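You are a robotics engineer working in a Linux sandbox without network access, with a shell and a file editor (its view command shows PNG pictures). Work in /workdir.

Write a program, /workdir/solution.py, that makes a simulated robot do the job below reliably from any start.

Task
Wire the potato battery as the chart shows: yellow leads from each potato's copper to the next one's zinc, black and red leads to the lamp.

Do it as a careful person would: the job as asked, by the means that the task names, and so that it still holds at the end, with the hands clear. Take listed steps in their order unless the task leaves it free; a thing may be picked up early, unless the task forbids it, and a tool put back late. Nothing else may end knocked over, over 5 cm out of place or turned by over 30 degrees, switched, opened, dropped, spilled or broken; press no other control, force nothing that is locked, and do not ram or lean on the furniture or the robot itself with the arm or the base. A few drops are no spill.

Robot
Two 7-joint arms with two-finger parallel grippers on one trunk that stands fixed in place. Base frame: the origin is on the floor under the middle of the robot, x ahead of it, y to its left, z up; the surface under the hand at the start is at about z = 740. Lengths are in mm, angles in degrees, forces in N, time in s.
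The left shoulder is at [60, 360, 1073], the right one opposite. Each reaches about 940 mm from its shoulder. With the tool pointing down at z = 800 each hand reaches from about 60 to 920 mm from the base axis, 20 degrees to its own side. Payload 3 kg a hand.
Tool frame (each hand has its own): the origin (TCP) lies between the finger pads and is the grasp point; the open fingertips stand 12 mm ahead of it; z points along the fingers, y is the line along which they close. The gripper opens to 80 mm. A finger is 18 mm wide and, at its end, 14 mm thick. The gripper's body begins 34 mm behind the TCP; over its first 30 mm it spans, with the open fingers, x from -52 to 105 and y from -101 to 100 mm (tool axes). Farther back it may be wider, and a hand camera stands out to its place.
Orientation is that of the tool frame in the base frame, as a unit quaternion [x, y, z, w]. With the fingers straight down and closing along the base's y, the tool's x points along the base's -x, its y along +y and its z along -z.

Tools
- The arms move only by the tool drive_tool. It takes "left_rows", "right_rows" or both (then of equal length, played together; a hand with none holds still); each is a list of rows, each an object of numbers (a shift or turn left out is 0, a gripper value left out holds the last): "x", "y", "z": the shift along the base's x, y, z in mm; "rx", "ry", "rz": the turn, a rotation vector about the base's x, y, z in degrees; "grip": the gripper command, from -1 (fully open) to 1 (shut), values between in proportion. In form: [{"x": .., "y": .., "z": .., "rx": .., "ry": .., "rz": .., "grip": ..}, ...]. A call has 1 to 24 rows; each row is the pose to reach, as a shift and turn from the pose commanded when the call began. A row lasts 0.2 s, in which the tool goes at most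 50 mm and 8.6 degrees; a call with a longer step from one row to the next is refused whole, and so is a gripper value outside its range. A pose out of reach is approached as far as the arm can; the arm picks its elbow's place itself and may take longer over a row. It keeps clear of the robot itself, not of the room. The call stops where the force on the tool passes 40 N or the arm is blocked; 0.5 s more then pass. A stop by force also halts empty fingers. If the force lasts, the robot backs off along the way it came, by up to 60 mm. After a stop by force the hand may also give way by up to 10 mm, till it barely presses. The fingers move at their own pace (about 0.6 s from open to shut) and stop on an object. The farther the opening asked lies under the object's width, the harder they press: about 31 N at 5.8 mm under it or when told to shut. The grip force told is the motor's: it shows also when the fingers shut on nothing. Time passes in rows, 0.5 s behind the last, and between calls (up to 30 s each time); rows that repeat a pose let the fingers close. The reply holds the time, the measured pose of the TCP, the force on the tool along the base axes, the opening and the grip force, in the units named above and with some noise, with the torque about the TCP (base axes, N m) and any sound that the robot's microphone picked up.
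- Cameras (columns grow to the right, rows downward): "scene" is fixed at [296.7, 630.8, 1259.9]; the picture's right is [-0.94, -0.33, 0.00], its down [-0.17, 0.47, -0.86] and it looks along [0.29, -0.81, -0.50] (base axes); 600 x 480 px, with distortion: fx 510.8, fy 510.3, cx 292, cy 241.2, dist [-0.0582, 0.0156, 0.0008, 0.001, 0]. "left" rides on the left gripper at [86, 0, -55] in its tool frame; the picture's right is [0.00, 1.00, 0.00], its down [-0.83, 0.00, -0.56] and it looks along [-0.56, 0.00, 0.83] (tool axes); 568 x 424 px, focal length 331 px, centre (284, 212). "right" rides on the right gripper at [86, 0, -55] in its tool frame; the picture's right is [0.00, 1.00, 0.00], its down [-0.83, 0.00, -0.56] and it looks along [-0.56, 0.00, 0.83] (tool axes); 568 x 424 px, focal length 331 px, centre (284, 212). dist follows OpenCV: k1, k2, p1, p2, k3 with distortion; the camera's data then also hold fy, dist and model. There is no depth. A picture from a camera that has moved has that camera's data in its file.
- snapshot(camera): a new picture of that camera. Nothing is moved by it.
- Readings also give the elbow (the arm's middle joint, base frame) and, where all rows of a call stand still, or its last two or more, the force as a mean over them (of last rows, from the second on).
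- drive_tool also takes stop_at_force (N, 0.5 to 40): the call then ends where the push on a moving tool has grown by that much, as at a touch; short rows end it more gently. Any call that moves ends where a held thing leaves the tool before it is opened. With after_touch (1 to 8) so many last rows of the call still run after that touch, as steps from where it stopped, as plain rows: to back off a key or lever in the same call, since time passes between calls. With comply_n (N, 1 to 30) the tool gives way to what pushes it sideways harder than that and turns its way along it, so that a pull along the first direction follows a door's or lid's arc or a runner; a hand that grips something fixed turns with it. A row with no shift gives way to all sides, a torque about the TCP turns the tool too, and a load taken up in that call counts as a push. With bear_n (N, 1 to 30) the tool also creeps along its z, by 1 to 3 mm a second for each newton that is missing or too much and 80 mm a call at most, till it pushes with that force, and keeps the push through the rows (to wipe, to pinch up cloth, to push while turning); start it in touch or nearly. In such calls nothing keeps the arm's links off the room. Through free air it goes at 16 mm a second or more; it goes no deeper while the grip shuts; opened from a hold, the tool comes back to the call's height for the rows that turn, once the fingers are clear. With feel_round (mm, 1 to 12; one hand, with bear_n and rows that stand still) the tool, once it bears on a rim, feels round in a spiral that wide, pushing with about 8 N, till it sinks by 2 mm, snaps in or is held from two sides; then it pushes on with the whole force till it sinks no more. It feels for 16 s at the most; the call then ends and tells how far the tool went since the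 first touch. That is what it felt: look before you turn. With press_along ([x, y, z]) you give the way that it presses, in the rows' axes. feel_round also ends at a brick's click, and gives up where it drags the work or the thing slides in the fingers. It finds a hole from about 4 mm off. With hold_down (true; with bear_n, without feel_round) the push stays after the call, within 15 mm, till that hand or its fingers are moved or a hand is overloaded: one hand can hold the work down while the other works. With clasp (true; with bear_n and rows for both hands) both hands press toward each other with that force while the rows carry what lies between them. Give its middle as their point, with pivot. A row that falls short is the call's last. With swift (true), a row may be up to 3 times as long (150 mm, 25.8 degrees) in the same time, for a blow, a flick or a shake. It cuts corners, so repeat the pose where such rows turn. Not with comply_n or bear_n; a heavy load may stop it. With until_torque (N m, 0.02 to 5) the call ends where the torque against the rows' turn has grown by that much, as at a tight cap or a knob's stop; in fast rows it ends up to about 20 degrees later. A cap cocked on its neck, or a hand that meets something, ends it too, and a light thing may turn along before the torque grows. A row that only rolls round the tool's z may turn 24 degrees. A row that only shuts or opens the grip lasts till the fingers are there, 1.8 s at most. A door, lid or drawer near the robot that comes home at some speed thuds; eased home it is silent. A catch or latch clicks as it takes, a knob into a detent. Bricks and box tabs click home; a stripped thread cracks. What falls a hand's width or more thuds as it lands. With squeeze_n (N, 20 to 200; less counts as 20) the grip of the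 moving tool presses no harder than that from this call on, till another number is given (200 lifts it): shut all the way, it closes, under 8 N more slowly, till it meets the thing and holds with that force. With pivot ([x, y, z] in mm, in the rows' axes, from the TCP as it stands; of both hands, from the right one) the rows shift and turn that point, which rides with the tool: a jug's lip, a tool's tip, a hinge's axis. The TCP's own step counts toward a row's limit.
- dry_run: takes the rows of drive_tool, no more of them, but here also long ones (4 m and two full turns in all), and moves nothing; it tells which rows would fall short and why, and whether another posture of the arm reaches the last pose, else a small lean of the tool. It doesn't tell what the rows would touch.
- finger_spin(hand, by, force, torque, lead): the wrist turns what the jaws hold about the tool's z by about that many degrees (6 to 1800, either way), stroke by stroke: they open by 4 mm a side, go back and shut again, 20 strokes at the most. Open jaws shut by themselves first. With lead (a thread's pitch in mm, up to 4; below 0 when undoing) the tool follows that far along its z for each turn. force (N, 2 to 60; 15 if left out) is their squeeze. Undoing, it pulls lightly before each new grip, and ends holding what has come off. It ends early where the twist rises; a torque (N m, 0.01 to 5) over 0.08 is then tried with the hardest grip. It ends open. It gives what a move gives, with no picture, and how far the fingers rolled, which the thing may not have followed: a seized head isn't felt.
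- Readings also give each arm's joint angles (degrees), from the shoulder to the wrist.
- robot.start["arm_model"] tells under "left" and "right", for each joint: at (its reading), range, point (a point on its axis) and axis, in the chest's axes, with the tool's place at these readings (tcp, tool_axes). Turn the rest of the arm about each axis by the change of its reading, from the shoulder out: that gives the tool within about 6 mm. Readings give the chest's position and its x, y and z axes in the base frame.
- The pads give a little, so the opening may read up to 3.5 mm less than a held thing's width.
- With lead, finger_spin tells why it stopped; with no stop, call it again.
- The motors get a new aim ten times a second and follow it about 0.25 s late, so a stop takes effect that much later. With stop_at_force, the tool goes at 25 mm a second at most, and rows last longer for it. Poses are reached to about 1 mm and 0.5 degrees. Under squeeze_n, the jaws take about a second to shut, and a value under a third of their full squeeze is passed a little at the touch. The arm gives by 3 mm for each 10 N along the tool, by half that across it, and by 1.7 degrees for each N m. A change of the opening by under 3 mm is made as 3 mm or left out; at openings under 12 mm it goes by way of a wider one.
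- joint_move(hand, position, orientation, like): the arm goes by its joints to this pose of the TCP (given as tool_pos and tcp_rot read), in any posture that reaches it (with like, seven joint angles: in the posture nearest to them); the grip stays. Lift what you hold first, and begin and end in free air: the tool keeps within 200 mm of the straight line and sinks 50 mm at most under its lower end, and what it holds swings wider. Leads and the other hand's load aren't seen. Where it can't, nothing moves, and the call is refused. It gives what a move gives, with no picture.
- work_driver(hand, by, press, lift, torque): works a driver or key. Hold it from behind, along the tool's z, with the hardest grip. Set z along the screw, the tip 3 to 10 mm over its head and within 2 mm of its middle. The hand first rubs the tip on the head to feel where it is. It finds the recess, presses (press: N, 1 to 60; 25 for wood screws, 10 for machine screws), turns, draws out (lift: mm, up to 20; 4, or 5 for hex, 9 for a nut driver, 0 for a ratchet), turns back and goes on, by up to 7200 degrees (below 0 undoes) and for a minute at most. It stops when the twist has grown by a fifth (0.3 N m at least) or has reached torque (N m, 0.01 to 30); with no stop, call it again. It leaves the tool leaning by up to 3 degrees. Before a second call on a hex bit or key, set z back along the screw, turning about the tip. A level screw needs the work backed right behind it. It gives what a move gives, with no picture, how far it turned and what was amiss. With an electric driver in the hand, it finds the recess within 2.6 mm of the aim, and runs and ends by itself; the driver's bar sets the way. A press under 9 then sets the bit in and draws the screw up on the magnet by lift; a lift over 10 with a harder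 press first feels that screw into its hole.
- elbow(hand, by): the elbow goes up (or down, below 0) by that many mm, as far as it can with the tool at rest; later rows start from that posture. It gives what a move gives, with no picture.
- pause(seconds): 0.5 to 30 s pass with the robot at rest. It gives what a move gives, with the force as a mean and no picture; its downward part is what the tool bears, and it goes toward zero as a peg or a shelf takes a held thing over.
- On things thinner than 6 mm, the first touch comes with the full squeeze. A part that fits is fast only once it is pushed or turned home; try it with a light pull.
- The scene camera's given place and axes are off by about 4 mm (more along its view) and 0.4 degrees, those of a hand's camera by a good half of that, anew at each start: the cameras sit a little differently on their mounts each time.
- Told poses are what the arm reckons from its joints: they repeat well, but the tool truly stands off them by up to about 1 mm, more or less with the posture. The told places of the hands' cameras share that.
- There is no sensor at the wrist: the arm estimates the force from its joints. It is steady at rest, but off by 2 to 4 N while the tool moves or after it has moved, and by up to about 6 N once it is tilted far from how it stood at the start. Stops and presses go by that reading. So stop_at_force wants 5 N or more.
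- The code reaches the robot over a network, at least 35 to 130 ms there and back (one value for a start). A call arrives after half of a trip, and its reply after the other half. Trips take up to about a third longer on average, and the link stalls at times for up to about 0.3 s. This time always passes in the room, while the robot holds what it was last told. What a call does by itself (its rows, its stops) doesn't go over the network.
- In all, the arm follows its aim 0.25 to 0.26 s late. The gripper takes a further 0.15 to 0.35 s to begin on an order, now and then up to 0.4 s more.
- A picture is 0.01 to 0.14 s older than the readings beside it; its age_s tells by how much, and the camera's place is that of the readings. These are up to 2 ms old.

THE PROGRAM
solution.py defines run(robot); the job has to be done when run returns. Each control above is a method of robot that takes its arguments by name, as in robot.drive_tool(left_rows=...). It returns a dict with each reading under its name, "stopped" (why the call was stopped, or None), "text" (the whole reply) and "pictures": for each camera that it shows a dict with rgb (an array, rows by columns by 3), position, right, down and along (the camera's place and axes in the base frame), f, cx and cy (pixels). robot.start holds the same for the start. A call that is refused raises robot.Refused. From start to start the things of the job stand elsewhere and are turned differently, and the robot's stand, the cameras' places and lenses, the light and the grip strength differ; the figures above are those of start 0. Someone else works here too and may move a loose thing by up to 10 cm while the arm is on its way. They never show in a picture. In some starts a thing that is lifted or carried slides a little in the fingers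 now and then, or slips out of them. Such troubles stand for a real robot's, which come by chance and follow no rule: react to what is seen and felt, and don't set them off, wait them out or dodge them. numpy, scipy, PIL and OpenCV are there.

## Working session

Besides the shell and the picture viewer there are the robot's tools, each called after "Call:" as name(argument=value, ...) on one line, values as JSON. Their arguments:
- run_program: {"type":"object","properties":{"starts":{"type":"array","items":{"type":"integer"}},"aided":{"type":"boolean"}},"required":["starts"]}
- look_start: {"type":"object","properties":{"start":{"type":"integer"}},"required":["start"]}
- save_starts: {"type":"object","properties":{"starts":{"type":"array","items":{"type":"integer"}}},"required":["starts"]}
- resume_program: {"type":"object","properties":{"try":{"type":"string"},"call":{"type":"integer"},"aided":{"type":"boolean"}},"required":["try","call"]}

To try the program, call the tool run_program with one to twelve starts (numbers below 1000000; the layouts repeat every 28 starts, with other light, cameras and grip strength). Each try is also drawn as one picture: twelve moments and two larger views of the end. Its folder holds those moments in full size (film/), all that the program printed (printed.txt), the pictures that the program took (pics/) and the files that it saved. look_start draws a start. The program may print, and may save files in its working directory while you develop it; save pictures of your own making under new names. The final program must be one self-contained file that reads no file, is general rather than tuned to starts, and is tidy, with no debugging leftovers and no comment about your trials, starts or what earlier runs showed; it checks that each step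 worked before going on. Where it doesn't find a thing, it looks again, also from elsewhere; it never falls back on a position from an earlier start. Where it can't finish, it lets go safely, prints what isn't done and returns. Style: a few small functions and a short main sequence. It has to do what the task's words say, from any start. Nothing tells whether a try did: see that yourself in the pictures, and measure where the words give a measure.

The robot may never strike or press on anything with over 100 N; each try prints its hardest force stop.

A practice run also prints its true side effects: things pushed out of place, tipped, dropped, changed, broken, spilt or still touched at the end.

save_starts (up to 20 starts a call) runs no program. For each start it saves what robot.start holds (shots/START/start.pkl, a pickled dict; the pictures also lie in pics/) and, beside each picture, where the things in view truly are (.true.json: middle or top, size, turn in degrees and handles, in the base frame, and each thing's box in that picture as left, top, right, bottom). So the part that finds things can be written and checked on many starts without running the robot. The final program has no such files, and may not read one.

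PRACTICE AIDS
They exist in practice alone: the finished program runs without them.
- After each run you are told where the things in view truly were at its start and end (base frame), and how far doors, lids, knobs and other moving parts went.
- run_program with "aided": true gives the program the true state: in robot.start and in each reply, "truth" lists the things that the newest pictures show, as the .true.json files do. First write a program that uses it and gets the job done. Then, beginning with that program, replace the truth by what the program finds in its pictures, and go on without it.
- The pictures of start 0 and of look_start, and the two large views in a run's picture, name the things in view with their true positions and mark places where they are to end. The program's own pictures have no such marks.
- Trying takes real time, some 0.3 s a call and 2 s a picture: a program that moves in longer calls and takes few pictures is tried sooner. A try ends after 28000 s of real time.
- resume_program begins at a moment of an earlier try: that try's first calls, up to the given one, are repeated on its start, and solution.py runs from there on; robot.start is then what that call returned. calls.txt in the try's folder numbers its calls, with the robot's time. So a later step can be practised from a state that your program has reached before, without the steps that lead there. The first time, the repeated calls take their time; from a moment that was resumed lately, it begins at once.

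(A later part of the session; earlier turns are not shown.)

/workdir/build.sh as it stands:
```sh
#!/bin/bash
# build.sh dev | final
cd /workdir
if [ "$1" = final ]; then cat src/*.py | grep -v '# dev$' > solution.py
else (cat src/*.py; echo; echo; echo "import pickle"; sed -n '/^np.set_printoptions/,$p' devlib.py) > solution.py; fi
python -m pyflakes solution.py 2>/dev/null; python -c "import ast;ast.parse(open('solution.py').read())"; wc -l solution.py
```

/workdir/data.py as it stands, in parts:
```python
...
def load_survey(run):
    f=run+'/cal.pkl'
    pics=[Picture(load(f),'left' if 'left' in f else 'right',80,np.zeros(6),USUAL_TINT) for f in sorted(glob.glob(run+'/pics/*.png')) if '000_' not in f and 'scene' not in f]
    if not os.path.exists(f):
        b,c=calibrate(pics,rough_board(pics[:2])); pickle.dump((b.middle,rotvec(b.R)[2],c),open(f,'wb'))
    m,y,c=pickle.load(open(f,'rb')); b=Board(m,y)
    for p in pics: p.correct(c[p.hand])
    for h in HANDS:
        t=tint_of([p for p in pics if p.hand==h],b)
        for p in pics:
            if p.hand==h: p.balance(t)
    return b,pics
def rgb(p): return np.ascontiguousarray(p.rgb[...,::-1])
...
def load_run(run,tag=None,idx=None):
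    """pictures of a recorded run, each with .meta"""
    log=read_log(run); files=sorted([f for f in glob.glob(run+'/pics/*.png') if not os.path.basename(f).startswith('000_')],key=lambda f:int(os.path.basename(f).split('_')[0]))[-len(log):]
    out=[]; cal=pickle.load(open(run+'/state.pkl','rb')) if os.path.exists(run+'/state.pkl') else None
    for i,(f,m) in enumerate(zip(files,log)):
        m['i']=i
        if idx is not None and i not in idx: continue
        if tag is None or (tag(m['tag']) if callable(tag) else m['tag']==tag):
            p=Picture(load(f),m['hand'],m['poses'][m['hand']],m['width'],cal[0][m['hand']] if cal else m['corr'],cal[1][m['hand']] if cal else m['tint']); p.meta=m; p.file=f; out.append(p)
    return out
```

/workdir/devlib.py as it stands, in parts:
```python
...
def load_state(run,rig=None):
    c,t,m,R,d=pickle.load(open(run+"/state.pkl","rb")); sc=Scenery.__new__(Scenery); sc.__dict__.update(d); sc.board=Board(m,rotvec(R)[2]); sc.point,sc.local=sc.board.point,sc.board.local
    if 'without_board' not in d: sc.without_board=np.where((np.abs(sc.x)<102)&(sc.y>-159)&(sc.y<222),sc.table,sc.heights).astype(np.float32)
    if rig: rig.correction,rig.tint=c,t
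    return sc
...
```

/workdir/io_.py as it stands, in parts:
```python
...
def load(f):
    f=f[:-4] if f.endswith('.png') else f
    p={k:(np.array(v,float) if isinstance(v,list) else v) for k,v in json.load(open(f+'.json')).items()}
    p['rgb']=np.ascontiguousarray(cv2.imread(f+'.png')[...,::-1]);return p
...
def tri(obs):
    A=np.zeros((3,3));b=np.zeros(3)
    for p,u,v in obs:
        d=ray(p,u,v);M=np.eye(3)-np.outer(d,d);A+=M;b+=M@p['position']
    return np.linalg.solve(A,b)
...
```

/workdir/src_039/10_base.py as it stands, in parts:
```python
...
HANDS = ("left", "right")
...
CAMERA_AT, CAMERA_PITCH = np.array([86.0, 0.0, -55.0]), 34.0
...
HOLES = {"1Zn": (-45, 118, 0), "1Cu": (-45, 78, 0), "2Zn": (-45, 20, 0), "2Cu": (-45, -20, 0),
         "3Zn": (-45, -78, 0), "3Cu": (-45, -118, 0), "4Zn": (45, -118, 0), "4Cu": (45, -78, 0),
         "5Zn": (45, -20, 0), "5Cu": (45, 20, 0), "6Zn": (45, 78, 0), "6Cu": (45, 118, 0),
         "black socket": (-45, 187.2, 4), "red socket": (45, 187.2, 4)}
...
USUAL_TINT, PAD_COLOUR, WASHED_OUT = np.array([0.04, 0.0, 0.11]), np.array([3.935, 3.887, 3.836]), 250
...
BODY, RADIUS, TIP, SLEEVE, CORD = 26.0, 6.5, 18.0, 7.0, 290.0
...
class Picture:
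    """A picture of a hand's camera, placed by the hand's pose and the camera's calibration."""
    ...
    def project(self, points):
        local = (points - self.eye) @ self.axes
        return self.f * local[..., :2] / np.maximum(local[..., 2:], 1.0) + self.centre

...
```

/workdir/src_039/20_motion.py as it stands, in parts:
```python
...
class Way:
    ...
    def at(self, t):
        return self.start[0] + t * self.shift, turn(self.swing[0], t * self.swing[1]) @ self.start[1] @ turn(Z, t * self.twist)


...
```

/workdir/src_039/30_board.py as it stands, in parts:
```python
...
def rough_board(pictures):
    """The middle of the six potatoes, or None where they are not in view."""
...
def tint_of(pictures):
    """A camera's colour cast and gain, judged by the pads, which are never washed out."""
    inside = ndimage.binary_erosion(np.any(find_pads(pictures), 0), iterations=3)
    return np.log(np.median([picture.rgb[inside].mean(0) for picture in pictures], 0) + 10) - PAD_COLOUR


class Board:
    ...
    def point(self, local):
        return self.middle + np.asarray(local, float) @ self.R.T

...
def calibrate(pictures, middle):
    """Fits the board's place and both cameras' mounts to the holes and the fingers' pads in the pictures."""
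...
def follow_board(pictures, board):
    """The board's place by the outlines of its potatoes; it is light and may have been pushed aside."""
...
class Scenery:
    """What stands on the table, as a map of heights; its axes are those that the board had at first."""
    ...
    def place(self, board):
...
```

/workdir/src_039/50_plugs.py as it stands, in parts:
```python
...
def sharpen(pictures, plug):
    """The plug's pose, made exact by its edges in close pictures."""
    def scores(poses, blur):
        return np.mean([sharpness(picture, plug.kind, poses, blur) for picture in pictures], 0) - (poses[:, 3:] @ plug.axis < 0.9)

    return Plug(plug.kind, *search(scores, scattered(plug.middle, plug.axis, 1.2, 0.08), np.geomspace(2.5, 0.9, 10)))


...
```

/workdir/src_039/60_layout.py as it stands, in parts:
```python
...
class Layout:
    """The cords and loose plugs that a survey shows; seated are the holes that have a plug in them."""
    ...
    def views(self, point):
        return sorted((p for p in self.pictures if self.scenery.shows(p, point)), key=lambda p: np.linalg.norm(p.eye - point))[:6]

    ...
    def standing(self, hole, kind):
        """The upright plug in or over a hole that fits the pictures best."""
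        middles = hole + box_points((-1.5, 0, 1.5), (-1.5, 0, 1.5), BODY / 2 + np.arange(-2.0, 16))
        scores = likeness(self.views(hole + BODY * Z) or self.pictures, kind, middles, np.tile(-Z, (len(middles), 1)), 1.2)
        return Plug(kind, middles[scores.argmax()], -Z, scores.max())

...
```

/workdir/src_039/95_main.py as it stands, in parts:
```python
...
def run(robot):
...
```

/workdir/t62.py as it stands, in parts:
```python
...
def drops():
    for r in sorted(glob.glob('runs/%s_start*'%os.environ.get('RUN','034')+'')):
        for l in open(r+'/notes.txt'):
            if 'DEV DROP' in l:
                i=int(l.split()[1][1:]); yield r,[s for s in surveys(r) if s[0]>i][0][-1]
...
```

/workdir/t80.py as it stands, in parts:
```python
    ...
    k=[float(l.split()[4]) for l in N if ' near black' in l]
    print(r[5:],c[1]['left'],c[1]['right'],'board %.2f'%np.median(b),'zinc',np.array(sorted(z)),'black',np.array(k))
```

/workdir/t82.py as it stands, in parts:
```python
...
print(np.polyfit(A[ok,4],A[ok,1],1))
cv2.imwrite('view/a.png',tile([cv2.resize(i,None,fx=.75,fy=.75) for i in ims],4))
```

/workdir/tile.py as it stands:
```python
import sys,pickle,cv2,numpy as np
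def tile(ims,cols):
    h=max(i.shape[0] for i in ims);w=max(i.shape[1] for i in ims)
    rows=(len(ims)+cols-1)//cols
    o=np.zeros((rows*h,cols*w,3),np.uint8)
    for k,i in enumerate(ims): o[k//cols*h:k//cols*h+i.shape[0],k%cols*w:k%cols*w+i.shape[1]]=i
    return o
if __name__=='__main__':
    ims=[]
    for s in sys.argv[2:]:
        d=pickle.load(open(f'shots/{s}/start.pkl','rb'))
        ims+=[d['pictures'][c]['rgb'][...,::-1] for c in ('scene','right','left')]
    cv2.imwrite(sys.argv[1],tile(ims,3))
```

Call:
run_program(starts=[250,251,253,254,255,257,259,261,262,263,265,267], aided=false)

```text
start 250: the program ran to its end; ended at 2095 s after 1574 calls; force stops 0; side effects: none; picture: runs/039_start250/film.png
truly, at the start (base frame, mm): black lead middle [539.0, 285.0, 749.0]; black lamp plug middle [536.0, 269.0, 747.0], turned -45.0 degrees; zinc nail plug middle [579.0, 266.0, 746.0], turned -16.0 degrees; red lead middle [529.0, 209.0, 758.0]; red lamp plug middle [519.0, 183.0, 746.0], turned 165.0 degrees; copper strip plug middle [493.0, 133.0, 747.0], turned -118.0 degrees; yellow lead middle [740.0, 296.0, 746.0]; copper strip plug middle [694.0, 278.0, 746.0], turned -124.0 degrees; zinc nail plug middle [738.0, 267.0, 746.0], turned 166.0 degrees; yellow lead middle [487.0, -212.0, 756.0]; copper strip plug middle [487.0, -108.0, 746.0], turned 167.0 degrees; zinc nail plug middle [503.0, -219.0, 746.0], turned -18.0 degrees; yellow lead middle [540.0, -235.0, 773.0]; copper strip plug middle [488.0, -171.0, 746.0], turned -127.0 degrees; zinc nail plug middle [635.0, -285.0, 775.0], turned -90.0 degrees; yellow lead middle [524.0, -293.0, 759.0]
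truly, at the end (base frame, mm): black lead middle [597.0, 42.0, 804.0]; black lamp plug middle [618.0, 106.0, 800.0], turned 173.0 degrees; zinc nail plug middle [615.0, 37.0, 795.0], turned -172.0 degrees; red lead middle [691.0, 36.0, 807.0]; red lamp plug middle [708.0, 102.0, 799.0], turned -138.0 degrees; copper strip plug middle [705.0, 34.0, 796.0], turned 88.0 degrees; yellow lead middle [750.0, -20.0, 795.0]; copper strip plug middle [702.0, -65.0, 797.0], turned -91.0 degrees; zinc nail plug middle [704.0, -6.0, 795.0], turned -142.0 degrees; yellow lead middle [633.0, -78.0, 801.0]; copper strip plug middle [610.0, -101.0, 795.0], turned -91.0 degrees; zinc nail plug middle [608.0, -159.0, 795.0], turned 53.0 degrees; yellow lead middle [599.0, 16.0, 796.0]; copper strip plug middle [614.0, -3.0, 795.0], turned 91.0 degrees; zinc nail plug middle [612.0, -61.0, 796.0], turned 102.0 degrees; yellow lead middle [664.0, -163.0, 801.0]

start 251: the program ran to its end; ended at 2459 s after 1745 calls; force stops 0; side effects: none; picture: runs/039_start251/film.png
truly, at the start (base frame, mm): black lead middle [511.0, -172.0, 743.0]; black lamp plug middle [507.0, -267.0, 746.0], turned -173.0 degrees; zinc nail plug middle [479.0, -82.0, 746.0], turned -176.0 degrees; red lead middle [660.0, 187.0, 744.0]; red lamp plug middle [626.0, 129.0, 746.0], turned -41.0 degrees; copper strip plug middle [668.0, 122.0, 746.0], turned -104.0 degrees; yellow lead middle [612.0, 86.0, 758.0]; copper strip plug middle [743.0, 184.0, 746.0], turned -121.0 degrees; zinc nail plug middle [466.0, -6.0, 746.0], turned -92.0 degrees; yellow lead middle [554.0, -380.0, 765.0]; copper strip plug middle [671.0, -404.0, 746.0], turned -92.0 degrees; zinc nail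 plug middle [469.0, -379.0, 746.0], turned -134.0 degrees; yellow lead middle [561.0, -472.0, 762.0]; copper strip plug middle [534.0, -540.0, 746.0], turned 35.0 degrees; zinc nail plug middle [530.0, -374.0, 746.0], turned 144.0 degrees; yellow lead middle [524.0, -370.0, 762.0]
truly, at the end (base frame, mm): black lead middle [621.0, -20.0, 801.0]; black lamp plug middle [610.0, -35.0, 800.0], turned -18.0 degrees; zinc nail plug middle [610.0, -104.0, 796.0], turned 171.0 degrees; red lead middle [743.0, -51.0, 793.0]; red lamp plug middle [700.0, -35.0, 799.0], turned 45.0 degrees; copper strip plug middle [700.0, -103.0, 795.0], turned 90.0 degrees; yellow lead middle [749.0, -144.0, 797.0]; copper strip plug middle [700.0, -201.0, 795.0], turned 88.0 degrees; zinc nail plug middle [700.0, -144.0, 796.0], turned 27.0 degrees; yellow lead middle [623.0, -133.0, 808.0]; copper strip plug middle [610.0, -144.0, 795.0], turned -93.0 degrees; zinc nail plug middle [610.0, -202.0, 796.0], turned 46.0 degrees; yellow lead middle [666.0, -306.0, 803.0]; copper strip plug middle [610.0, -340.0, 795.0], turned 87.0 degrees; zinc nail plug middle [700.0, -340.0, 796.0], turned -169.0 degrees; yellow lead middle [616.0, -218.0, 818.0]
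1566 s: the hand met something above the lead
1751 s: no plug was seen hanging clear

start 253: the program ran to its end; ended at 2278 s after 1635 calls; force stops 0; side effects: none; picture: runs/039_start253/film.png
truly, at the start (base frame, mm): black lead middle [423.0, 71.0, 745.0]; black lamp plug middle [419.0, -84.0, 746.0], turned -19.0 degrees; zinc nail plug middle [405.0, 164.0, 747.0], turned -161.0 degrees; red lead middle [552.0, 102.0, 765.0]; red lamp plug middle [687.0, 98.0, 746.0], turned 29.0 degrees; copper strip plug middle [407.0, 88.0, 748.0], turned 93.0 degrees; yellow lead middle [569.0, 132.0, 759.0]; copper strip plug middle [675.0, 174.0, 747.0], turned 137.0 degrees; zinc nail plug middle [459.0, 68.0, 748.0], turned -76.0 degrees; yellow lead middle [409.0, -419.0, 760.0]; copper strip plug middle [422.0, -455.0, 747.0], turned -92.0 degrees; zinc nail plug middle [390.0, -350.0, 746.0], turned -67.0 degrees; yellow lead middle [400.0, -199.0, 755.0]; copper strip plug middle [402.0, -223.0, 746.0], turned -143.0 degrees; zinc nail plug middle [400.0, -141.0, 746.0], turned 117.0 degrees; yellow lead middle [567.0, -327.0, 764.0]
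truly, at the end (base frame, mm): black lead middle [493.0, -68.0, 834.0]; black lamp plug middle [510.0, 15.0, 800.0], turned 38.0 degrees; zinc nail plug middle [510.0, -54.0, 795.0], turned 79.0 degrees; red lead middle [577.0, -52.0, 822.0]; red lamp plug middle [600.0, 15.0, 799.0], turned 120.0 degrees; copper strip plug middle [600.0, -54.0, 795.0], turned 88.0 degrees; yellow lead middle [596.0, -170.0, 803.0]; copper strip plug middle [600.0, -249.0, 795.0], turned 93.0 degrees; zinc nail plug middle [600.0, -192.0, 795.0], turned 56.0 degrees; yellow lead middle [491.0, -168.0, 818.0]; copper strip plug middle [510.0, -192.0, 795.0], turned 91.0 degrees; zinc nail plug middle [510.0, -250.0, 795.0], turned 178.0 degrees; yellow lead middle [550.0, -250.0, 807.0]; copper strip plug middle [510.0, -290.0, 795.0], turned 87.0 degrees; zinc nail plug middle [600.0, -290.0, 796.0], turned 170.0 degrees; yellow lead middle [514.0, -79.0, 800.0]
460 s: another lead hangs on this one

start 254: the program ran to its end; ended at 2954 s after 2048 calls; force stops 1, the hardest at 74 N; side effects: none; picture: runs/039_start254/film.png
truly, at the start (base frame, mm): black lead middle [392.0, 58.0, 761.0]; black lamp plug middle [339.0, 124.0, 746.0], turned 167.0 degrees; zinc nail plug middle [384.0, -60.0, 746.0], turned -37.0 degrees; red lead middle [398.0, 257.0, 750.0]; red lamp plug middle [360.0, 295.0, 746.0], turned 144.0 degrees; copper strip plug middle [351.0, 194.0, 747.0], turned -116.0 degrees; yellow lead middle [628.0, 10.0, 765.0]; copper strip plug middle [636.0, -109.0, 746.0], turned -73.0 degrees; zinc nail plug middle [642.0, 103.0, 746.0], turned 123.0 degrees; yellow lead middle [342.0, -132.0, 757.0]; copper strip plug middle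 [314.0, -184.0, 746.0], turned -151.0 degrees; zinc nail plug middle [319.0, -10.0, 746.0], turned -145.0 degrees; yellow lead middle [441.0, -367.0, 753.0]; copper strip plug middle [405.0, -338.0, 746.0], turned -176.0 degrees; zinc nail plug middle [448.0, -337.0, 746.0], turned 163.0 degrees; yellow lead middle [499.0, -361.0, 754.0]
truly, at the end (base frame, mm): black lead middle [468.0, 46.0, 806.0]; black lamp plug middle [460.0, 115.0, 800.0], turned -112.0 degrees; zinc nail plug middle [460.0, 46.0, 795.0], turned 36.0 degrees; red lead middle [588.0, 57.0, 800.0]; red lamp plug middle [550.0, 115.0, 799.0], turned -163.0 degrees; copper strip plug middle [550.0, 46.0, 795.0], turned 93.0 degrees; yellow lead middle [454.0, -41.0, 805.0]; copper strip plug middle [460.0, 6.0, 795.0], turned 93.0 degrees; zinc nail plug middle [460.0, -52.0, 796.0], turned -102.0 degrees; yellow lead middle [480.0, -222.0, 794.0]; copper strip plug middle [460.0, -190.0, 795.0], turned 92.0 degrees; zinc nail plug middle [550.0, -190.0, 795.0], turned -116.0 degrees; yellow lead middle [442.0, -75.0, 803.0]; copper strip plug middle [460.0, -93.0, 797.0], turned -90.0 degrees; zinc nail plug middle [460.0, -150.0, 795.0], turned 149.0 degrees; yellow lead middle [525.0, -85.0, 800.0]
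222 s: no plug was seen hanging clear
1555 s: no plug was seen hanging clear
2080 s: no plug was seen hanging clear
2290 s: no plug was seen hanging clear
2647 s: the fingers met something

start 255: the program ran to its end; ended at 2590 s after 1883 calls; force stops 0; side effects: none; picture: runs/039_start255/film.png
truly, at the start (base frame, mm): black lead middle [509.0, 56.0, 753.0]; black lamp plug middle [516.0, 46.0, 746.0], turned -42.0 degrees; zinc nail plug middle [486.0, -45.0, 746.0], turned -46.0 degrees; red lead middle [675.0, 136.0, 750.0]; red lamp plug middle [624.0, 131.0, 746.0], turned 156.0 degrees; copper strip plug middle [656.0, 118.0, 746.0], turned -125.0 degrees; yellow lead middle [619.0, 58.0, 757.0]; copper strip plug middle [781.0, -13.0, 746.0], turned 61.0 degrees; zinc nail plug middle [495.0, 76.0, 746.0], turned -180.0 degrees; yellow lead middle [505.0, -344.0, 768.0]; copper strip plug middle [513.0, -346.0, 746.0], turned -60.0 degrees; zinc nail plug middle [470.0, -334.0, 746.0], turned -168.0 degrees; yellow lead middle [510.0, -344.0, 766.0]; copper strip plug middle [504.0, -313.0, 746.0], turned -93.0 degrees; zinc nail plug middle [521.0, -400.0, 746.0], turned -103.0 degrees; yellow lead middle [674.0, -523.0, 755.0]
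truly, at the end (base frame, mm): black lead middle [634.0, -90.0, 822.0]; black lamp plug middle [610.0, -35.0, 800.0], turned -159.0 degrees; zinc nail plug middle [610.0, -104.0, 796.0], turned 32.0 degrees; red lead middle [681.0, -24.0, 807.0]; red lamp plug middle [700.0, -35.0, 799.0], turned -65.0 degrees; copper strip plug middle [700.0, -104.0, 795.0], turned 91.0 degrees; yellow lead middle [726.0, -127.0, 806.0]; copper strip plug middle [700.0, -202.0, 795.0], turned -93.0 degrees; zinc nail plug middle [700.0, -144.0, 796.0], turned -102.0 degrees; yellow lead middle [635.0, -232.0, 799.0]; copper strip plug middle [610.0, -242.0, 795.0], turned 87.0 degrees; zinc nail plug middle [610.0, -300.0, 795.0], turned -7.0 degrees; yellow lead middle [630.0, -137.0, 801.0]; copper strip plug middle [610.0, -144.0, 795.0], turned 91.0 degrees; zinc nail plug middle [610.0, -202.0, 795.0], turned 123.0 degrees; yellow lead middle [621.0, -291.0, 811.0]
1092 s: no plug was seen hanging clear
2173 s: no plug was seen hanging clear

start 257: the program ran to its end; ended at 2653 s after 1876 calls; force stops 2, the hardest at 49 N; side effects: none; picture: runs/039_start257/film.png
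truly, at the start (base frame, mm): black lead middle [559.0, 83.0, 772.0]; black lamp plug middle [674.0, 25.0, 746.0], turned -38.0 degrees; zinc nail plug middle [405.0, 71.0, 746.0], turned 159.0 degrees; red lead middle [473.0, 79.0, 755.0]; red lamp plug middle [510.0, 121.0, 746.0], turned 108.0 degrees; copper strip plug middle [389.0, 25.0, 746.0], turned -128.0 degrees; yellow lead middle [685.0, 63.0, 749.0]; copper strip plug middle [687.0, 64.0, 746.0], turned -81.0 degrees; zinc nail plug middle [685.0, -67.0, 746.0], turned -150.0 degrees; yellow lead middle [755.0, -371.0, 755.0]; copper strip plug middle [768.0, -346.0, 746.0], turned 62.0 degrees; zinc nail plug middle [757.0, -390.0, 746.0], turned -45.0 degrees; yellow lead middle [387.0, -167.0, 755.0]; copper strip plug middle [400.0, -138.0, 746.0], turned 38.0 degrees; zinc nail plug middle [401.0, -184.0, 746.0], turned 18.0 degrees; yellow lead middle [564.0, -243.0, 764.0]
truly, at the end (base frame, mm): black lead middle [507.0, 8.0, 811.0]; black lamp plug middle [511.0, 65.0, 799.0], turned -100.0 degrees; zinc nail plug middle [510.0, -4.0, 796.0], turned -35.0 degrees; red lead middle [579.0, -11.0, 811.0]; red lamp plug middle [601.0, 65.0, 799.0], turned -15.0 degrees; copper strip plug middle [600.0, -4.0, 796.0], turned -90.0 degrees; yellow lead middle [536.0, -194.0, 803.0]; copper strip plug middle [510.0, -142.0, 795.0], turned -87.0 degrees; zinc nail plug middle [510.0, -200.0, 795.0], turned -20.0 degrees; yellow lead middle [625.0, -130.0, 806.0]; copper strip plug middle [600.0, -200.0, 797.0], turned 88.0 degrees; zinc nail plug middle [600.0, -142.0, 797.0], turned 53.0 degrees; yellow lead middle [566.0, -184.0, 811.0]; copper strip plug middle [510.0, -240.0, 795.0],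 turned 92.0 degrees; zinc nail plug middle [600.0, -240.0, 795.0], turned -49.0 degrees; yellow lead middle [525.0, -14.0, 808.0]
164 s: no plug was seen hanging clear
581 s: the fingers met something
2109 s: the fingers met something
2293 s: no plug was seen hanging clear

start 259: the program ran to its end; ended at 2634 s after 1983 calls; force stops 0; side effects: none; picture: runs/039_start259/film.png
truly, at the start (base frame, mm): black lead middle [399.0, 199.0, 751.0]; black lamp plug middle [383.0, 175.0, 746.0], turned -103.0 degrees; zinc nail plug middle [427.0, 167.0, 746.0], turned -34.0 degrees; red lead middle [534.0, 205.0, 749.0]; red lamp plug middle [479.0, 172.0, 746.0], turned 64.0 degrees; copper strip plug middle [517.0, 169.0, 746.0], turned -128.0 degrees; yellow lead middle [656.0, 143.0, 750.0]; copper strip plug middle [597.0, 159.0, 746.0], turned 151.0 degrees; zinc nail plug middle [677.0, 113.0, 746.0], turned -144.0 degrees; yellow lead middle [390.0, -415.0, 766.0]; copper strip plug middle [371.0, -453.0, 746.0], turned -99.0 degrees; zinc nail plug middle [354.0, -344.0, 746.0], turned 101.0 degrees; yellow lead middle [402.0, -312.0, 771.0]; copper strip plug middle [357.0, -276.0, 746.0], turned -21.0 degrees; zinc nail plug middle [378.0, -340.0, 755.0], turned -29.0 degrees; yellow lead middle [456.0, -268.0, 774.0]
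truly, at the end (base frame, mm): black lead middle [481.0, 27.0, 803.0]; black lamp plug middle [460.0, 15.0, 799.0], turned -179.0 degrees; zinc nail plug middle [460.0, -54.0, 795.0], turned -152.0 degrees; red lead middle [548.0, 33.0, 804.0]; red lamp plug middle [550.0, 15.0, 800.0], turned 135.0 degrees; copper strip plug middle [550.0, -54.0, 795.0], turned -92.0 degrees; yellow lead middle [585.0, -157.0, 804.0]; copper strip plug middle [550.0, -152.0, 796.0], turned 91.0 degrees; zinc nail plug middle [550.0, -94.0, 795.0], turned 45.0 degrees; yellow lead middle [488.0, -249.0, 822.0]; copper strip plug middle [460.0, -290.0, 795.0], turned -87.0 degrees; zinc nail plug middle [550.0, -290.0, 796.0], turned 100.0 degrees; yellow lead middle [438.0, -177.0, 802.0]; copper strip plug middle [460.0, -192.0, 796.0], turned 90.0 degrees; zinc nail plug middle [460.0, -250.0, 795.0], turned 83.0 degrees; yellow lead middle [458.0, -164.0, 811.0]
714 s: a plug did not go home
805 s: a plug did not go home
894 s: a plug did not go home
2274 s: a move fell short (stopped in row 7 (left hand): the held thing left the tool; the commanded pose is now the measured one)

start 261: the program ran to its end; ended at 2230 s after 1634 calls; force stops 1, the hardest at 48 N; side effects: none; picture: runs/039_start261/film.png
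truly, at the start (base frame, mm): black lead middle [357.0, 178.0, 749.0]; black lamp plug middle [325.0, 125.0, 746.0], turned -128.0 degrees; zinc nail plug middle [357.0, 148.0, 749.0], turned -116.0 degrees; red lead middle [603.0, 247.0, 751.0]; red lamp plug middle [646.0, 239.0, 746.0], turned 3.0 degrees; copper strip plug middle [681.0, 308.0, 746.0], turned -28.0 degrees; yellow lead middle [380.0, 133.0, 755.0]; copper strip plug middle [313.0, 61.0, 746.0], turned -126.0 degrees; zinc nail plug middle [344.0, 207.0, 748.0], turned -152.0 degrees; yellow lead middle [469.0, -246.0, 751.0]; copper strip plug middle [363.0, -211.0, 746.0], turned -62.0 degrees; zinc nail plug middle [571.0, -247.0, 746.0], turned 63.0 degrees; yellow lead middle [486.0, -228.0, 763.0]; copper strip plug middle [634.0, -216.0, 747.0], turned -109.0 degrees; zinc nail plug middle [328.0, -234.0, 746.0], turned 30.0 degrees; yellow lead middle [514.0, -379.0, 755.0]
truly, at the end (base frame, mm): black lead middle [461.0, 29.0, 818.0]; black lamp plug middle [460.0, 115.0, 799.0], turned 167.0 degrees; zinc nail plug middle [460.0, 46.0, 796.0], turned -95.0 degrees; red lead middle [550.0, 57.0, 809.0]; red lamp plug middle [550.0, 115.0, 800.0], turned -6.0 degrees; copper strip plug middle [550.0, 46.0, 796.0], turned -92.0 degrees; yellow lead middle [536.0, -170.0, 810.0]; copper strip plug middle [550.0, -150.0, 795.0], turned 87.0 degrees; zinc nail plug middle [550.0, -92.0, 795.0], turned 76.0 degrees; yellow lead middle [488.0, -229.0, 783.0]; copper strip plug middle [460.0, -190.0, 795.0], turned -93.0 degrees; zinc nail plug middle [550.0, -190.0, 795.0], turned -136.0 degrees; yellow lead middle [469.0, 9.0, 809.0]; copper strip plug middle [460.0, 6.0, 796.0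], turned -93.0 degrees; zinc nail plug middle [460.0, -52.0, 795.0], turned 134.0 degrees; yellow lead middle [545.0, 23.0, 804.0]

start 262: the program ran to its end; ended at 2046 s after 1537 calls; force stops 0; side effects: none; picture: runs/039_start262/film.png
truly, at the start (base frame, mm): black lead middle [584.0, 189.0, 756.0]; black lamp plug middle [465.0, 232.0, 746.0], turned -159.0 degrees; zinc nail plug middle [619.0, 119.0, 746.0], turned -95.0 degrees; red lead middle [589.0, 164.0, 762.0]; red lamp plug middle [460.0, 82.0, 746.0], turned -156.0 degrees; copper strip plug middle [757.0, 228.0, 746.0], turned 99.0 degrees; yellow lead middle [515.0, 221.0, 750.0]; copper strip plug middle [447.0, 181.0, 747.0], turned -123.0 degrees; zinc nail plug middle [476.0, 188.0, 746.0], turned -101.0 degrees; yellow lead middle [432.0, -278.0, 756.0]; copper strip plug middle [438.0, -210.0, 746.0], turned 36.0 degrees; zinc nail plug middle [512.0, -400.0, 746.0], turned -124.0 degrees; yellow lead middle [563.0, -486.0, 754.0]; copper strip plug middle [486.0, -438.0, 746.0], turned -110.0 degrees; zinc nail plug middle [594.0, -409.0, 746.0], turned 178.0 degrees; yellow lead middle [522.0, -316.0, 771.0]
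truly, at the end (base frame, mm): black lead middle [562.0, -15.0, 811.0]; black lamp plug middle [560.0, 65.0, 800.0], turned 153.0 degrees; zinc nail plug middle [560.0, -4.0, 795.0], turned 100.0 degrees; red lead middle [629.0, -17.0, 801.0]; red lamp plug middle [650.0, 66.0, 799.0], turned 150.0 degrees; copper strip plug middle [650.0, -4.0, 795.0], turned 89.0 degrees; yellow lead middle [646.0, -62.0, 802.0]; copper strip plug middle [650.0, -102.0, 795.0], turned -90.0 degrees; zinc nail plug middle [650.0, -44.0, 795.0], turned -148.0 degrees; yellow lead middle [601.0, -186.0, 820.0]; copper strip plug middle [560.0, -240.0, 795.0], turned 93.0 degrees; zinc nail plug middle [650.0, -240.0, 795.0], turned 129.0 degrees; yellow lead middle [647.0, -129.0, 800.0]; copper strip plug middle [650.0, -200.0, 795.0], turned 91.0 degrees; zinc nail plug middle [650.0, -142.0, 795.0], turned -157.0 degrees; yellow lead middle [528.0, -155.0, 799.0]

start 263: the program ran to its end; ended at 2556 s after 1881 calls; force stops 1, the hardest at 40 N; side effects: none; picture: runs/039_start263/film.png
truly, at the start (base frame, mm): black lead middle [398.0, 111.0, 748.0]; black lamp plug middle [401.0, 35.0, 746.0], turned -32.0 degrees; zinc nail plug middle [392.0, 166.0, 746.0], turned -101.0 degrees; red lead middle [671.0, 116.0, 765.0]; red lamp plug middle [688.0, 115.0, 746.0], turned -31.0 degrees; copper strip plug middle [678.0, 19.0, 746.0], turned -47.0 degrees; yellow lead middle [571.0, 119.0, 766.0]; copper strip plug middle [740.0, 116.0, 746.0], turned 59.0 degrees; zinc nail plug middle [420.0, 96.0, 746.0], turned 161.0 degrees; yellow lead middle [368.0, -367.0, 761.0]; copper strip plug middle [370.0, -313.0, 746.0], turned -146.0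 degrees; zinc nail plug middle [373.0, -379.0, 746.0], turned 115.0 degrees; yellow lead middle [421.0, -154.0, 771.0]; copper strip plug middle [425.0, -138.0, 746.0], turned 125.0 degrees; zinc nail plug middle [373.0, -184.0, 748.0], turned 140.0 degrees; yellow lead middle [398.0, -210.0, 754.0]
truly, at the end (base frame, mm): black lead middle [525.0, -73.0, 825.0]; black lamp plug middle [510.0, 15.0, 799.0], turned 101.0 degrees; zinc nail plug middle [510.0, -54.0, 795.0], turned -44.0 degrees; red lead middle [637.0, -49.0, 807.0]; red lamp plug middle [600.0, 15.0, 800.0], turned 116.0 degrees; copper strip plug middle [600.0, -54.0, 795.0], turned 93.0 degrees; yellow lead middle [554.0, -250.0, 807.0]; copper strip plug middle [510.0, -290.0, 795.0], turned -91.0 degrees; zinc nail plug middle [600.0, -290.0, 796.0], turned -8.0 degrees; yellow lead middle [541.0, -181.0, 799.0]; copper strip plug middle [510.0, -192.0, 795.0], turned 93.0 degrees; zinc nail plug middle [510.0, -250.0, 795.0], turned -67.0 degrees; yellow lead middle [593.0, -82.0, 814.0]; copper strip plug middle [600.0, -152.0, 795.0], turned 90.0 degrees; zinc nail plug middle [600.0, -94.0, 796.0], turned -35.0 degrees; yellow lead middle [472.0, -143.0, 806.0]
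246 s: another lead fell off this one and must not get under the wiring
1481 s: the fingers met something
1888 s: the hand met something above the lead
2234 s: the fingers missed their aim (they are 5.7 mm apart)

start 265: the program ran to its end; ended at 2842 s after 2048 calls; force stops 1, the hardest at 68 N; side effects: none; picture: runs/039_start265/film.png
truly, at the start (base frame, mm): black lead middle [363.0, 64.0, 743.0]; black lamp plug middle [378.0, -1.0, 747.0], turned -99.0 degrees; zinc nail plug middle [381.0, 73.0, 748.0], turned 116.0 degrees; red lead middle [425.0, 62.0, 754.0]; red lamp plug middle [390.0, 148.0, 747.0], turned 149.0 degrees; copper strip plug middle [375.0, -50.0, 746.0], turned 152.0 degrees; yellow lead middle [470.0, -83.0, 775.0]; copper strip plug middle [408.0, 32.0, 747.0], turned -170.0 degrees; zinc nail plug middle [426.0, -90.0, 746.0], turned 169.0 degrees; yellow lead middle [394.0, -360.0, 761.0]; copper strip plug middle [412.0, -271.0, 746.0], turned -157.0 degrees; zinc nail plug middle [413.0, -353.0, 746.0], turned 81.0 degrees; yellow lead middle [645.0, -324.0, 762.0]; copper strip plug middle [530.0, -356.0, 746.0], turned -117.0 degrees; zinc nail plug middle [677.0, -292.0, 746.0], turned -15.0 degrees; yellow lead middle [410.0, -334.0, 754.0]
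truly, at the end (base frame, mm): black lead middle [534.0, 30.0, 812.0]; black lamp plug middle [510.0, 15.0, 799.0], turned -85.0 degrees; zinc nail plug middle [510.0, -54.0, 795.0], turned 118.0 degrees; red lead middle [569.0, 22.0, 811.0]; red lamp plug middle [600.0, 15.0, 799.0], turned -44.0 degrees; copper strip plug middle [600.0, -54.0, 795.0], turned 89.0 degrees; yellow lead middle [615.0, -85.0, 823.0]; copper strip plug middle [600.0, -152.0, 795.0], turned -91.0 degrees; zinc nail plug middle [600.0, -94.0, 795.0], turned -2.0 degrees; yellow lead middle [605.0, -177.0, 803.0]; copper strip plug middle [600.0, -250.0, 795.0], turned 87.0 degrees; zinc nail plug middle [600.0, -192.0, 795.0], turned 55.0 degrees; yellow lead middle [531.0, -85.0, 801.0]; copper strip plug middle [510.0, -93.0, 798.0], turned 87.0 degrees; zinc nail plug middle [510.0, -152.0, 795.0], turned 175.0 degrees; yellow lead middle [577.0, -240.0, 815.0]
427 s: the fingers met something
1075 s: the lead got caught or slipped as it was lifted
1180 s: the lead got caught or slipped as it was lifted
1574 s: the lead got caught or slipped as it was lifted
1683 s: the lead got caught or slipped as it was lifted
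1790 s: the lead got caught or slipped as it was lifted
2224 s: another lead fell off this one and must not get under the wiring

start 267: the program ran to its end; ended at 2139 s after 1536 calls; force stops 0; side effects: none; picture: runs/039_start267/film.png
truly, at the start (base frame, mm): black lead middle [412.0, -97.0, 745.0]; black lamp plug middle [381.0, 61.0, 746.0], turned 35.0 degrees; zinc nail plug middle [380.0, -154.0, 746.0], turned 142.0 degrees; red lead middle [519.0, 207.0, 752.0]; red lamp plug middle [513.0, 173.0, 746.0], turned -87.0 degrees; copper strip plug middle [554.0, 170.0, 746.0], turned -67.0 degrees; yellow lead middle [527.0, 113.0, 760.0]; copper strip plug middle [393.0, 139.0, 746.0], turned -172.0 degrees; zinc nail plug middle [678.0, 78.0, 746.0], turned -30.0 degrees; yellow lead middle [337.0, -332.0, 703.0]; copper strip plug middle [364.0, -406.0, 746.0], turned 164.0 degrees; zinc nail plug middle [399.0, -281.0, 747.0], turned 55.0 degrees; yellow lead middle [390.0, -360.0, 759.0]; copper strip plug middle [415.0, -226.0, 746.0], turned 103.0 degrees; zinc nail plug middle [366.0, -452.0, 746.0], turned 41.0 degrees; yellow lead middle [571.0, -384.0, 762.0]
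truly, at the end (base frame, mm): black lead middle [513.0, -76.0, 832.0]; black lamp plug middle [510.0, 15.0, 799.0], turned -172.0 degrees; zinc nail plug middle [510.0, -54.0, 796.0], turned 134.0 degrees; red lead middle [613.0, -68.0, 816.0]; red lamp plug middle [600.0, 15.0, 799.0], turned -128.0 degrees; copper strip plug middle [600.0, -54.0, 796.0], turned -90.0 degrees; yellow lead middle [534.0, -248.0, 798.0]; copper strip plug middle [510.0, -290.0, 795.0], turned 92.0 degrees; zinc nail plug middle [600.0, -290.0, 796.0], turned 155.0 degrees; yellow lead middle [592.0, -206.0, 797.0]; copper strip plug middle [600.0, -250.0, 795.0], turned 90.0 degrees; zinc nail plug middle [600.0, -192.0, 796.0], turned -150.0 degrees; yellow lead middle [558.0, -111.0, 813.0]; copper strip plug middle [600.0, -152.0, 795.0], turned -87.0 degrees; zinc nail plug middle [600.0, -94.0, 795.0], turned 147.0 degrees; yellow lead middle [530.0, -181.0, 802.0]
```

```bash
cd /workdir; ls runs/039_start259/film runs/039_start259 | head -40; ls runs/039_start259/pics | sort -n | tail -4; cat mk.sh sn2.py
```

```text
runs/039_start259:
calls.txt
film
film.png
pics
printed.txt
solution.py

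runs/039_start259/film:
00_0s.png
01_52s.png
02_119s.png
03_253s.png
04_400s.png
05_623s.png
06_861s.png
07_1063s.png
08_1319s.png
09_1807s.png
10_2224s.png
11_2634s.png
2049_right.json
2049_right.png
2051_right.json
2051_right.png
#!/bin/bash
# mk.sh snippet.py : dev build + snippet (which redefines run)
cd /workdir; ./build.sh dev >/dev/null; cat $1 >> solution.py; python -c "import ast;ast.parse(open('solution.py').read())"


def run(robot):
    rig = resumed(robot); record(rig)
    job = load_job('/workdir/runs/036_start213', rig, 800)
    rig.shut['right'] = True
    held = Plug('copper', np.array([0.31, 0, 8.2]), Z.copy(), 0.7, unit([-0.94, -0.33, 0]))
    save_state(rig, job.scenery)
    attempt(rig, job.seat, 'right', held, '2Cu')
    rig.look('right')
    print(open('notes.txt').read())
```

View /workdir/runs/039_start259/film.png

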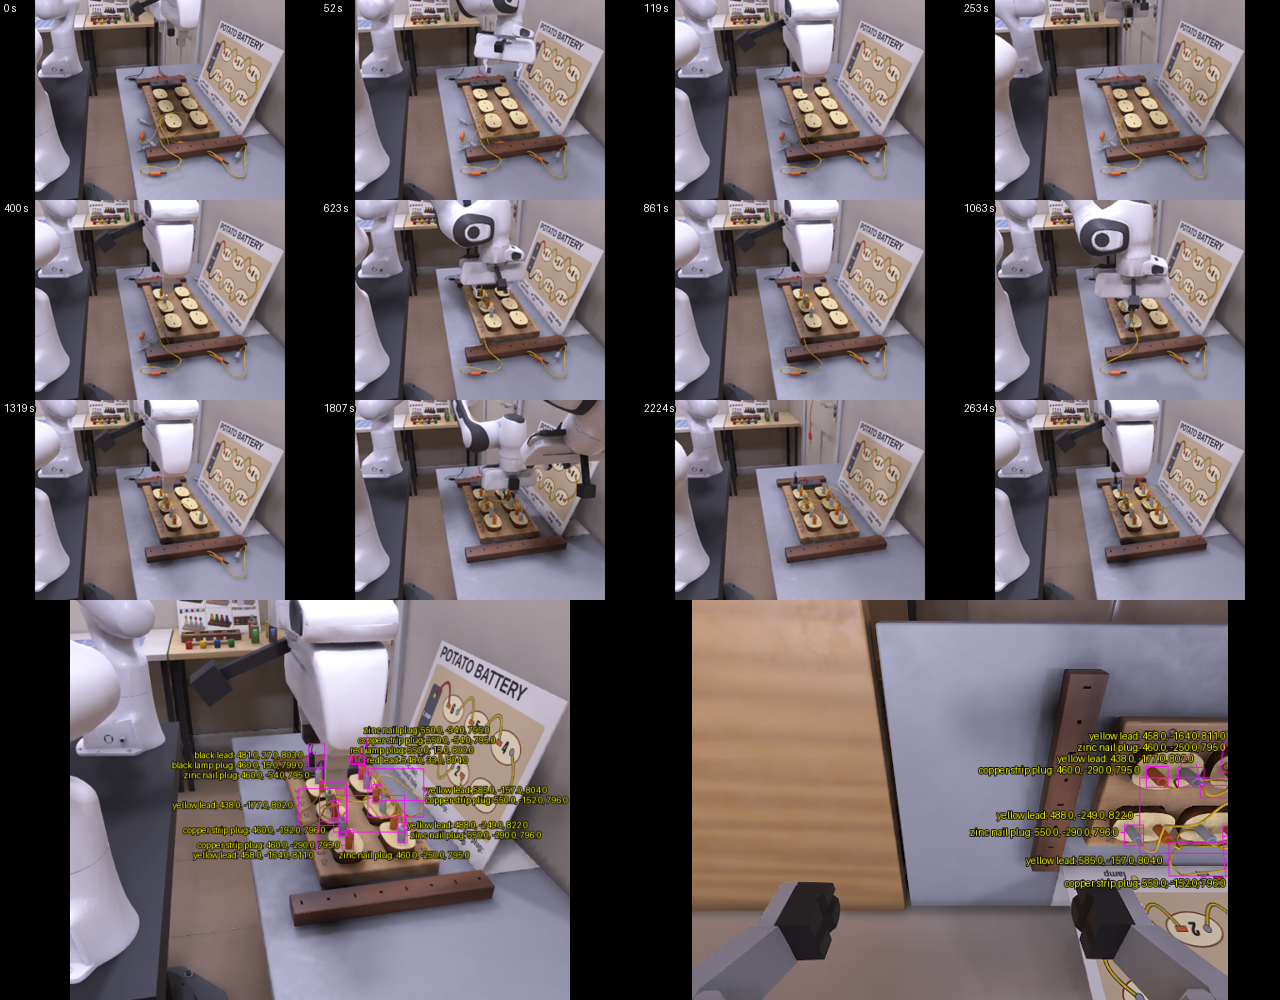

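```bash
cd /workdir && cat io_.py; cat > fin.py <<'E'
from data import *
from tile import tile
import multiprocessing as mp
M=np.array([[0,1,0],[-np.cos(np.radians(34)),0,-np.sin(np.radians(34))],[-np.sin(np.radians(34)),0,np.cos(np.radians(34))]]).T
def files(run): return sorted([f for f in glob.glob(run+'/pics/*.png') if not os.path.basename(f).startswith('000_') and 'scene' not in f],key=lambda f:int(os.path.basename(f).split('_')[0]))
def pic(f,corr=None,tint=None,opening=80):
    d=load(f); h='left' if 'left' in os.path.basename(f) else 'right'
    R=np.column_stack([d['right'],d['down'],d['along']])@M.T
    p=Picture(d,h,(np.array(d['position'])-R@CAMERA_AT,R),opening,corr[h] if corr else np.zeros(6),tint[h] if tint else USUAL_TINT); p.file=f; return p
def ready(run):
    if not os.path.exists(run+'/state.pkl'):
        P=[pic(f) for f in files(run)[:33]]; mid=rough_board(P[:2]); P=P[2:]
        t={h:tint_of([p for p in P if p.hand==h]) for h in HANDS}
        for p in P: p.tint=t[p.hand]
        b,c=calibrate(P,mid); sc=Scenery(b,P[:21])
        pickle.dump((c,t,b.middle,b.R,{k:v for k,v in sc.__dict__.items() if k not in("board","point","local")}),open(run+"/state.pkl","wb"))
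    c,t=pickle.load(open(run+'/state.pkl','rb'))[:2]
    return load_state(run),c,t
def one(run):
    cv2.setNumThreads(1)
    sc,c,t=ready(run); P=[pic(f,c,t) for f in files(run)[-21:]]
    b=follow_board(P,sc.board); sc.place(b); L=Layout.__new__(Layout); L.pictures,L.scenery=P,sc
    s=run[5:]+' board %.2f '%follow_board.last[1]
    for kind,name in (e for _,ends in LEADS for e in ends.items()):
        h=b.point(HOLES[name]); p=L.standing(h,kind); q=sharpen(L.views(h+BODY*Z),p)
        s+=' %s %+.0f/%+.1f'%(name[:3],p.at(BODY/2)[2]-h[2],q.at(BODY/2)[2]-h[2])
    p=min(P,key=lambda p:np.linalg.norm(p.eye-b.point([-110,30,275])))
    uv=p.project(b.point([0,30,0])).astype(int); i=cv2.getRectSubPix(rgb(p),(440,250),tuple(map(float,uv)))
    i=cv2.resize(i,None,fx=1.3,fy=1.3,interpolation=cv2.INTER_CUBIC); cv2.putText(i,run[-3:],(4,18),0,.6,(0,255,0),2)
    return s,i
if __name__=='__main__':
    out=mp.Pool(2).map(one,sorted(glob.glob('runs/%s_start*'%sys.argv[1])))
    for s,_ in out: print(s)
    cv2.imwrite('view/a.png',tile([i for _,i in out],3))
E
python fin.py 039
```

```text
import json,cv2,numpy as np
np.set_printoptions(precision=2,suppress=True,linewidth=170)
def load(f):
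    f=f[:-4] if f.endswith('.png') else f
    p={k:(np.array(v,float) if isinstance(v,list) else v) for k,v in json.load(open(f+'.json')).items()}
    p['rgb']=np.ascontiguousarray(cv2.imread(f+'.png')[...,::-1]);return p
def ray(p,u,v):
    d=p['along']+p['right']*(u-p['cx'])/p['f']+p['down']*(v-p['cy'])/p['f'];return d/np.linalg.norm(d)
def tri(obs):
    A=np.zeros((3,3));b=np.zeros(3)
    for p,u,v in obs:
        d=ray(p,u,v);M=np.eye(3)-np.outer(d,d);A+=M;b+=M@p['position']
    return np.linalg.solve(A,b)
def onz(p,u,v,z):
    d=ray(p,u,v);return p['position']+d*(z-p['position'][2])/d[2]
039_start250 board -1.33  1Cu -1/-0.3 2Zn +0/+1.2 2Cu -1/-0.1 3Zn -2/-0.3 3Cu +0/+1.1 4Zn +0/+0.8 4Cu +0/+0.7 5Zn -1/-1.0 5Cu +2/+1.4 6Zn -1/+0.7 1Zn -1/-0.7 bla +1/+1.2 6Cu +1/+1.6 red -1/-1.4
039_start251 board -1.35  1Cu +0/-0.2 2Zn +0/+0.7 2Cu +0/-0.4 3Zn -1/+1.4 3Cu -1/-0.3 4Zn +0/+1.0 4Cu -1/-0.4 5Zn -1/+0.3 5Cu -1/-1.3 6Zn +0/-2.6 1Zn +2/+0.4 bla +2/+0.1 6Cu -1/-0.3 red -1/-0.4
039_start253 board -1.29  1Cu -2/+0.8 2Zn -1/-0.1 2Cu -1/+0.5 3Zn -1/+0.6 3Cu -1/-0.2 4Zn -1/+1.2 4Cu -1/-0.0 5Zn -1/+0.3 5Cu +0/+2.7 6Zn -1/+0.6 1Zn +0/+0.1 bla +0/+1.3 6Cu +1/+1.5 red +0/-0.9
039_start254 board -1.34  1Cu +0/+3.4 2Zn +0/+2.7 2Cu +2/+2.7 3Zn -1/+0.5 3Cu +0/-0.1 4Zn -1/+1.4 4Cu +0/-0.1 5Zn -1/+0.3 5Cu +3/+3.3 6Zn -1/+0.3 1Zn +1/+2.0 bla +1/+1.8 6Cu +0/-0.1 red -1/-0.1
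039_start255 board -1.32  1Cu +0/+1.5 2Zn -1/+0.9 2Cu +0/+1.3 3Zn -1/+0.7 3Cu -1/+0.6 4Zn -1/-0.2 4Cu +0/+1.8 5Zn -1/+0.9 5Cu -1/-0.6 6Zn +0/-0.1 1Zn +2/+2.2 bla -1/-0.1 6Cu -1/+0.1 red -2/-1.0
039_start257 board -1.31  1Cu +3/+3.0 2Zn +0/+1.7 2Cu +0/+0.4 3Zn -1/-1.3 3Cu +0/+0.4 4Zn -1/-0.1 4Cu +2/+2.9 5Zn +1/+2.7 5Cu +3/+3.4 6Zn +0/+1.5 1Zn +1/+2.0 bla +0/-3.6 6Cu +1/+2.8 red +0/-1.3
039_start259 board -1.32  1Cu +0/+1.5 2Zn -1/+0.2 2Cu +0/+1.6 3Zn -1/+0.9 3Cu -1/+0.6 4Zn +0/+1.1 4Cu -1/+0.6 5Zn +1/+1.9 5Cu +1/+0.8 6Zn +0/+1.2 1Zn -1/+0.6 bla -1/+0.4 6Cu -1/+0.5 red +1/+0.9
039_start261 board -1.30  1Cu +0/+1.0 2Zn -1/+1.1 2Cu +0/+1.6 3Zn -2/-0.1 3Cu -1/-0.0 4Zn -1/+0.4 4Cu -1/-0.2 5Zn -1/+0.9 5Cu -1/-0.7 6Zn -2/+0.7 1Zn +2/+2.3 bla +0/-1.3 6Cu +1/+1.3 red +0/-0.6
039_start262 board -1.27  1Cu +0/+0.7 2Zn -1/+0.3 2Cu +0/+0.6 3Zn -2/-0.4 3Cu -1/+0.1 4Zn -2/+0.3 4Cu +0/+0.7 5Zn +0/+1.4 5Cu +0/+2.3 6Zn +0/+1.0 1Zn +0/-0.3 bla -1/-0.7 6Cu +0/+0.7 red +0/+0.4
039_start263 board -1.36  1Cu -1/-0.1 2Zn -1/+0.0 2Cu -1/-0.7 3Zn -1/-1.6 3Cu +0/+0.4 4Zn +1/+1.6 4Cu +0/+0.8 5Zn -1/+0.5 5Cu +0/+0.2 6Zn +1/+0.9 1Zn -1/+0.2 bla +1/-0.8 6Cu +0/-0.2 red +1/+0.0
039_start265 board -1.34  1Cu +2/+2.7 2Zn -1/-0.9 2Cu -1/+0.8 3Zn +0/+1.0 3Cu -1/+0.2 4Zn -1/+0.8 4Cu -1/-0.1 5Zn -1/+0.5 5Cu -1/+1.4 6Zn -1/+0.3 1Zn +0/+0.1 bla -1/-0.1 6Cu -1/+0.9 red +0/+0.4
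039_start267 board -1.34  1Cu -1/+0.2 2Zn -2/+0.7 2Cu -1/-0.4 3Zn -2/+1.0 3Cu -1/-0.2 4Zn -1/+1.5 4Cu -1/+1.6 5Zn -1/+0.8 5Cu -1/-1.0 6Zn -2/-0.4 1Zn +1/+1.2 bla +1/+1.2 6Cu -1/+0.7 red -1/-0.5
```

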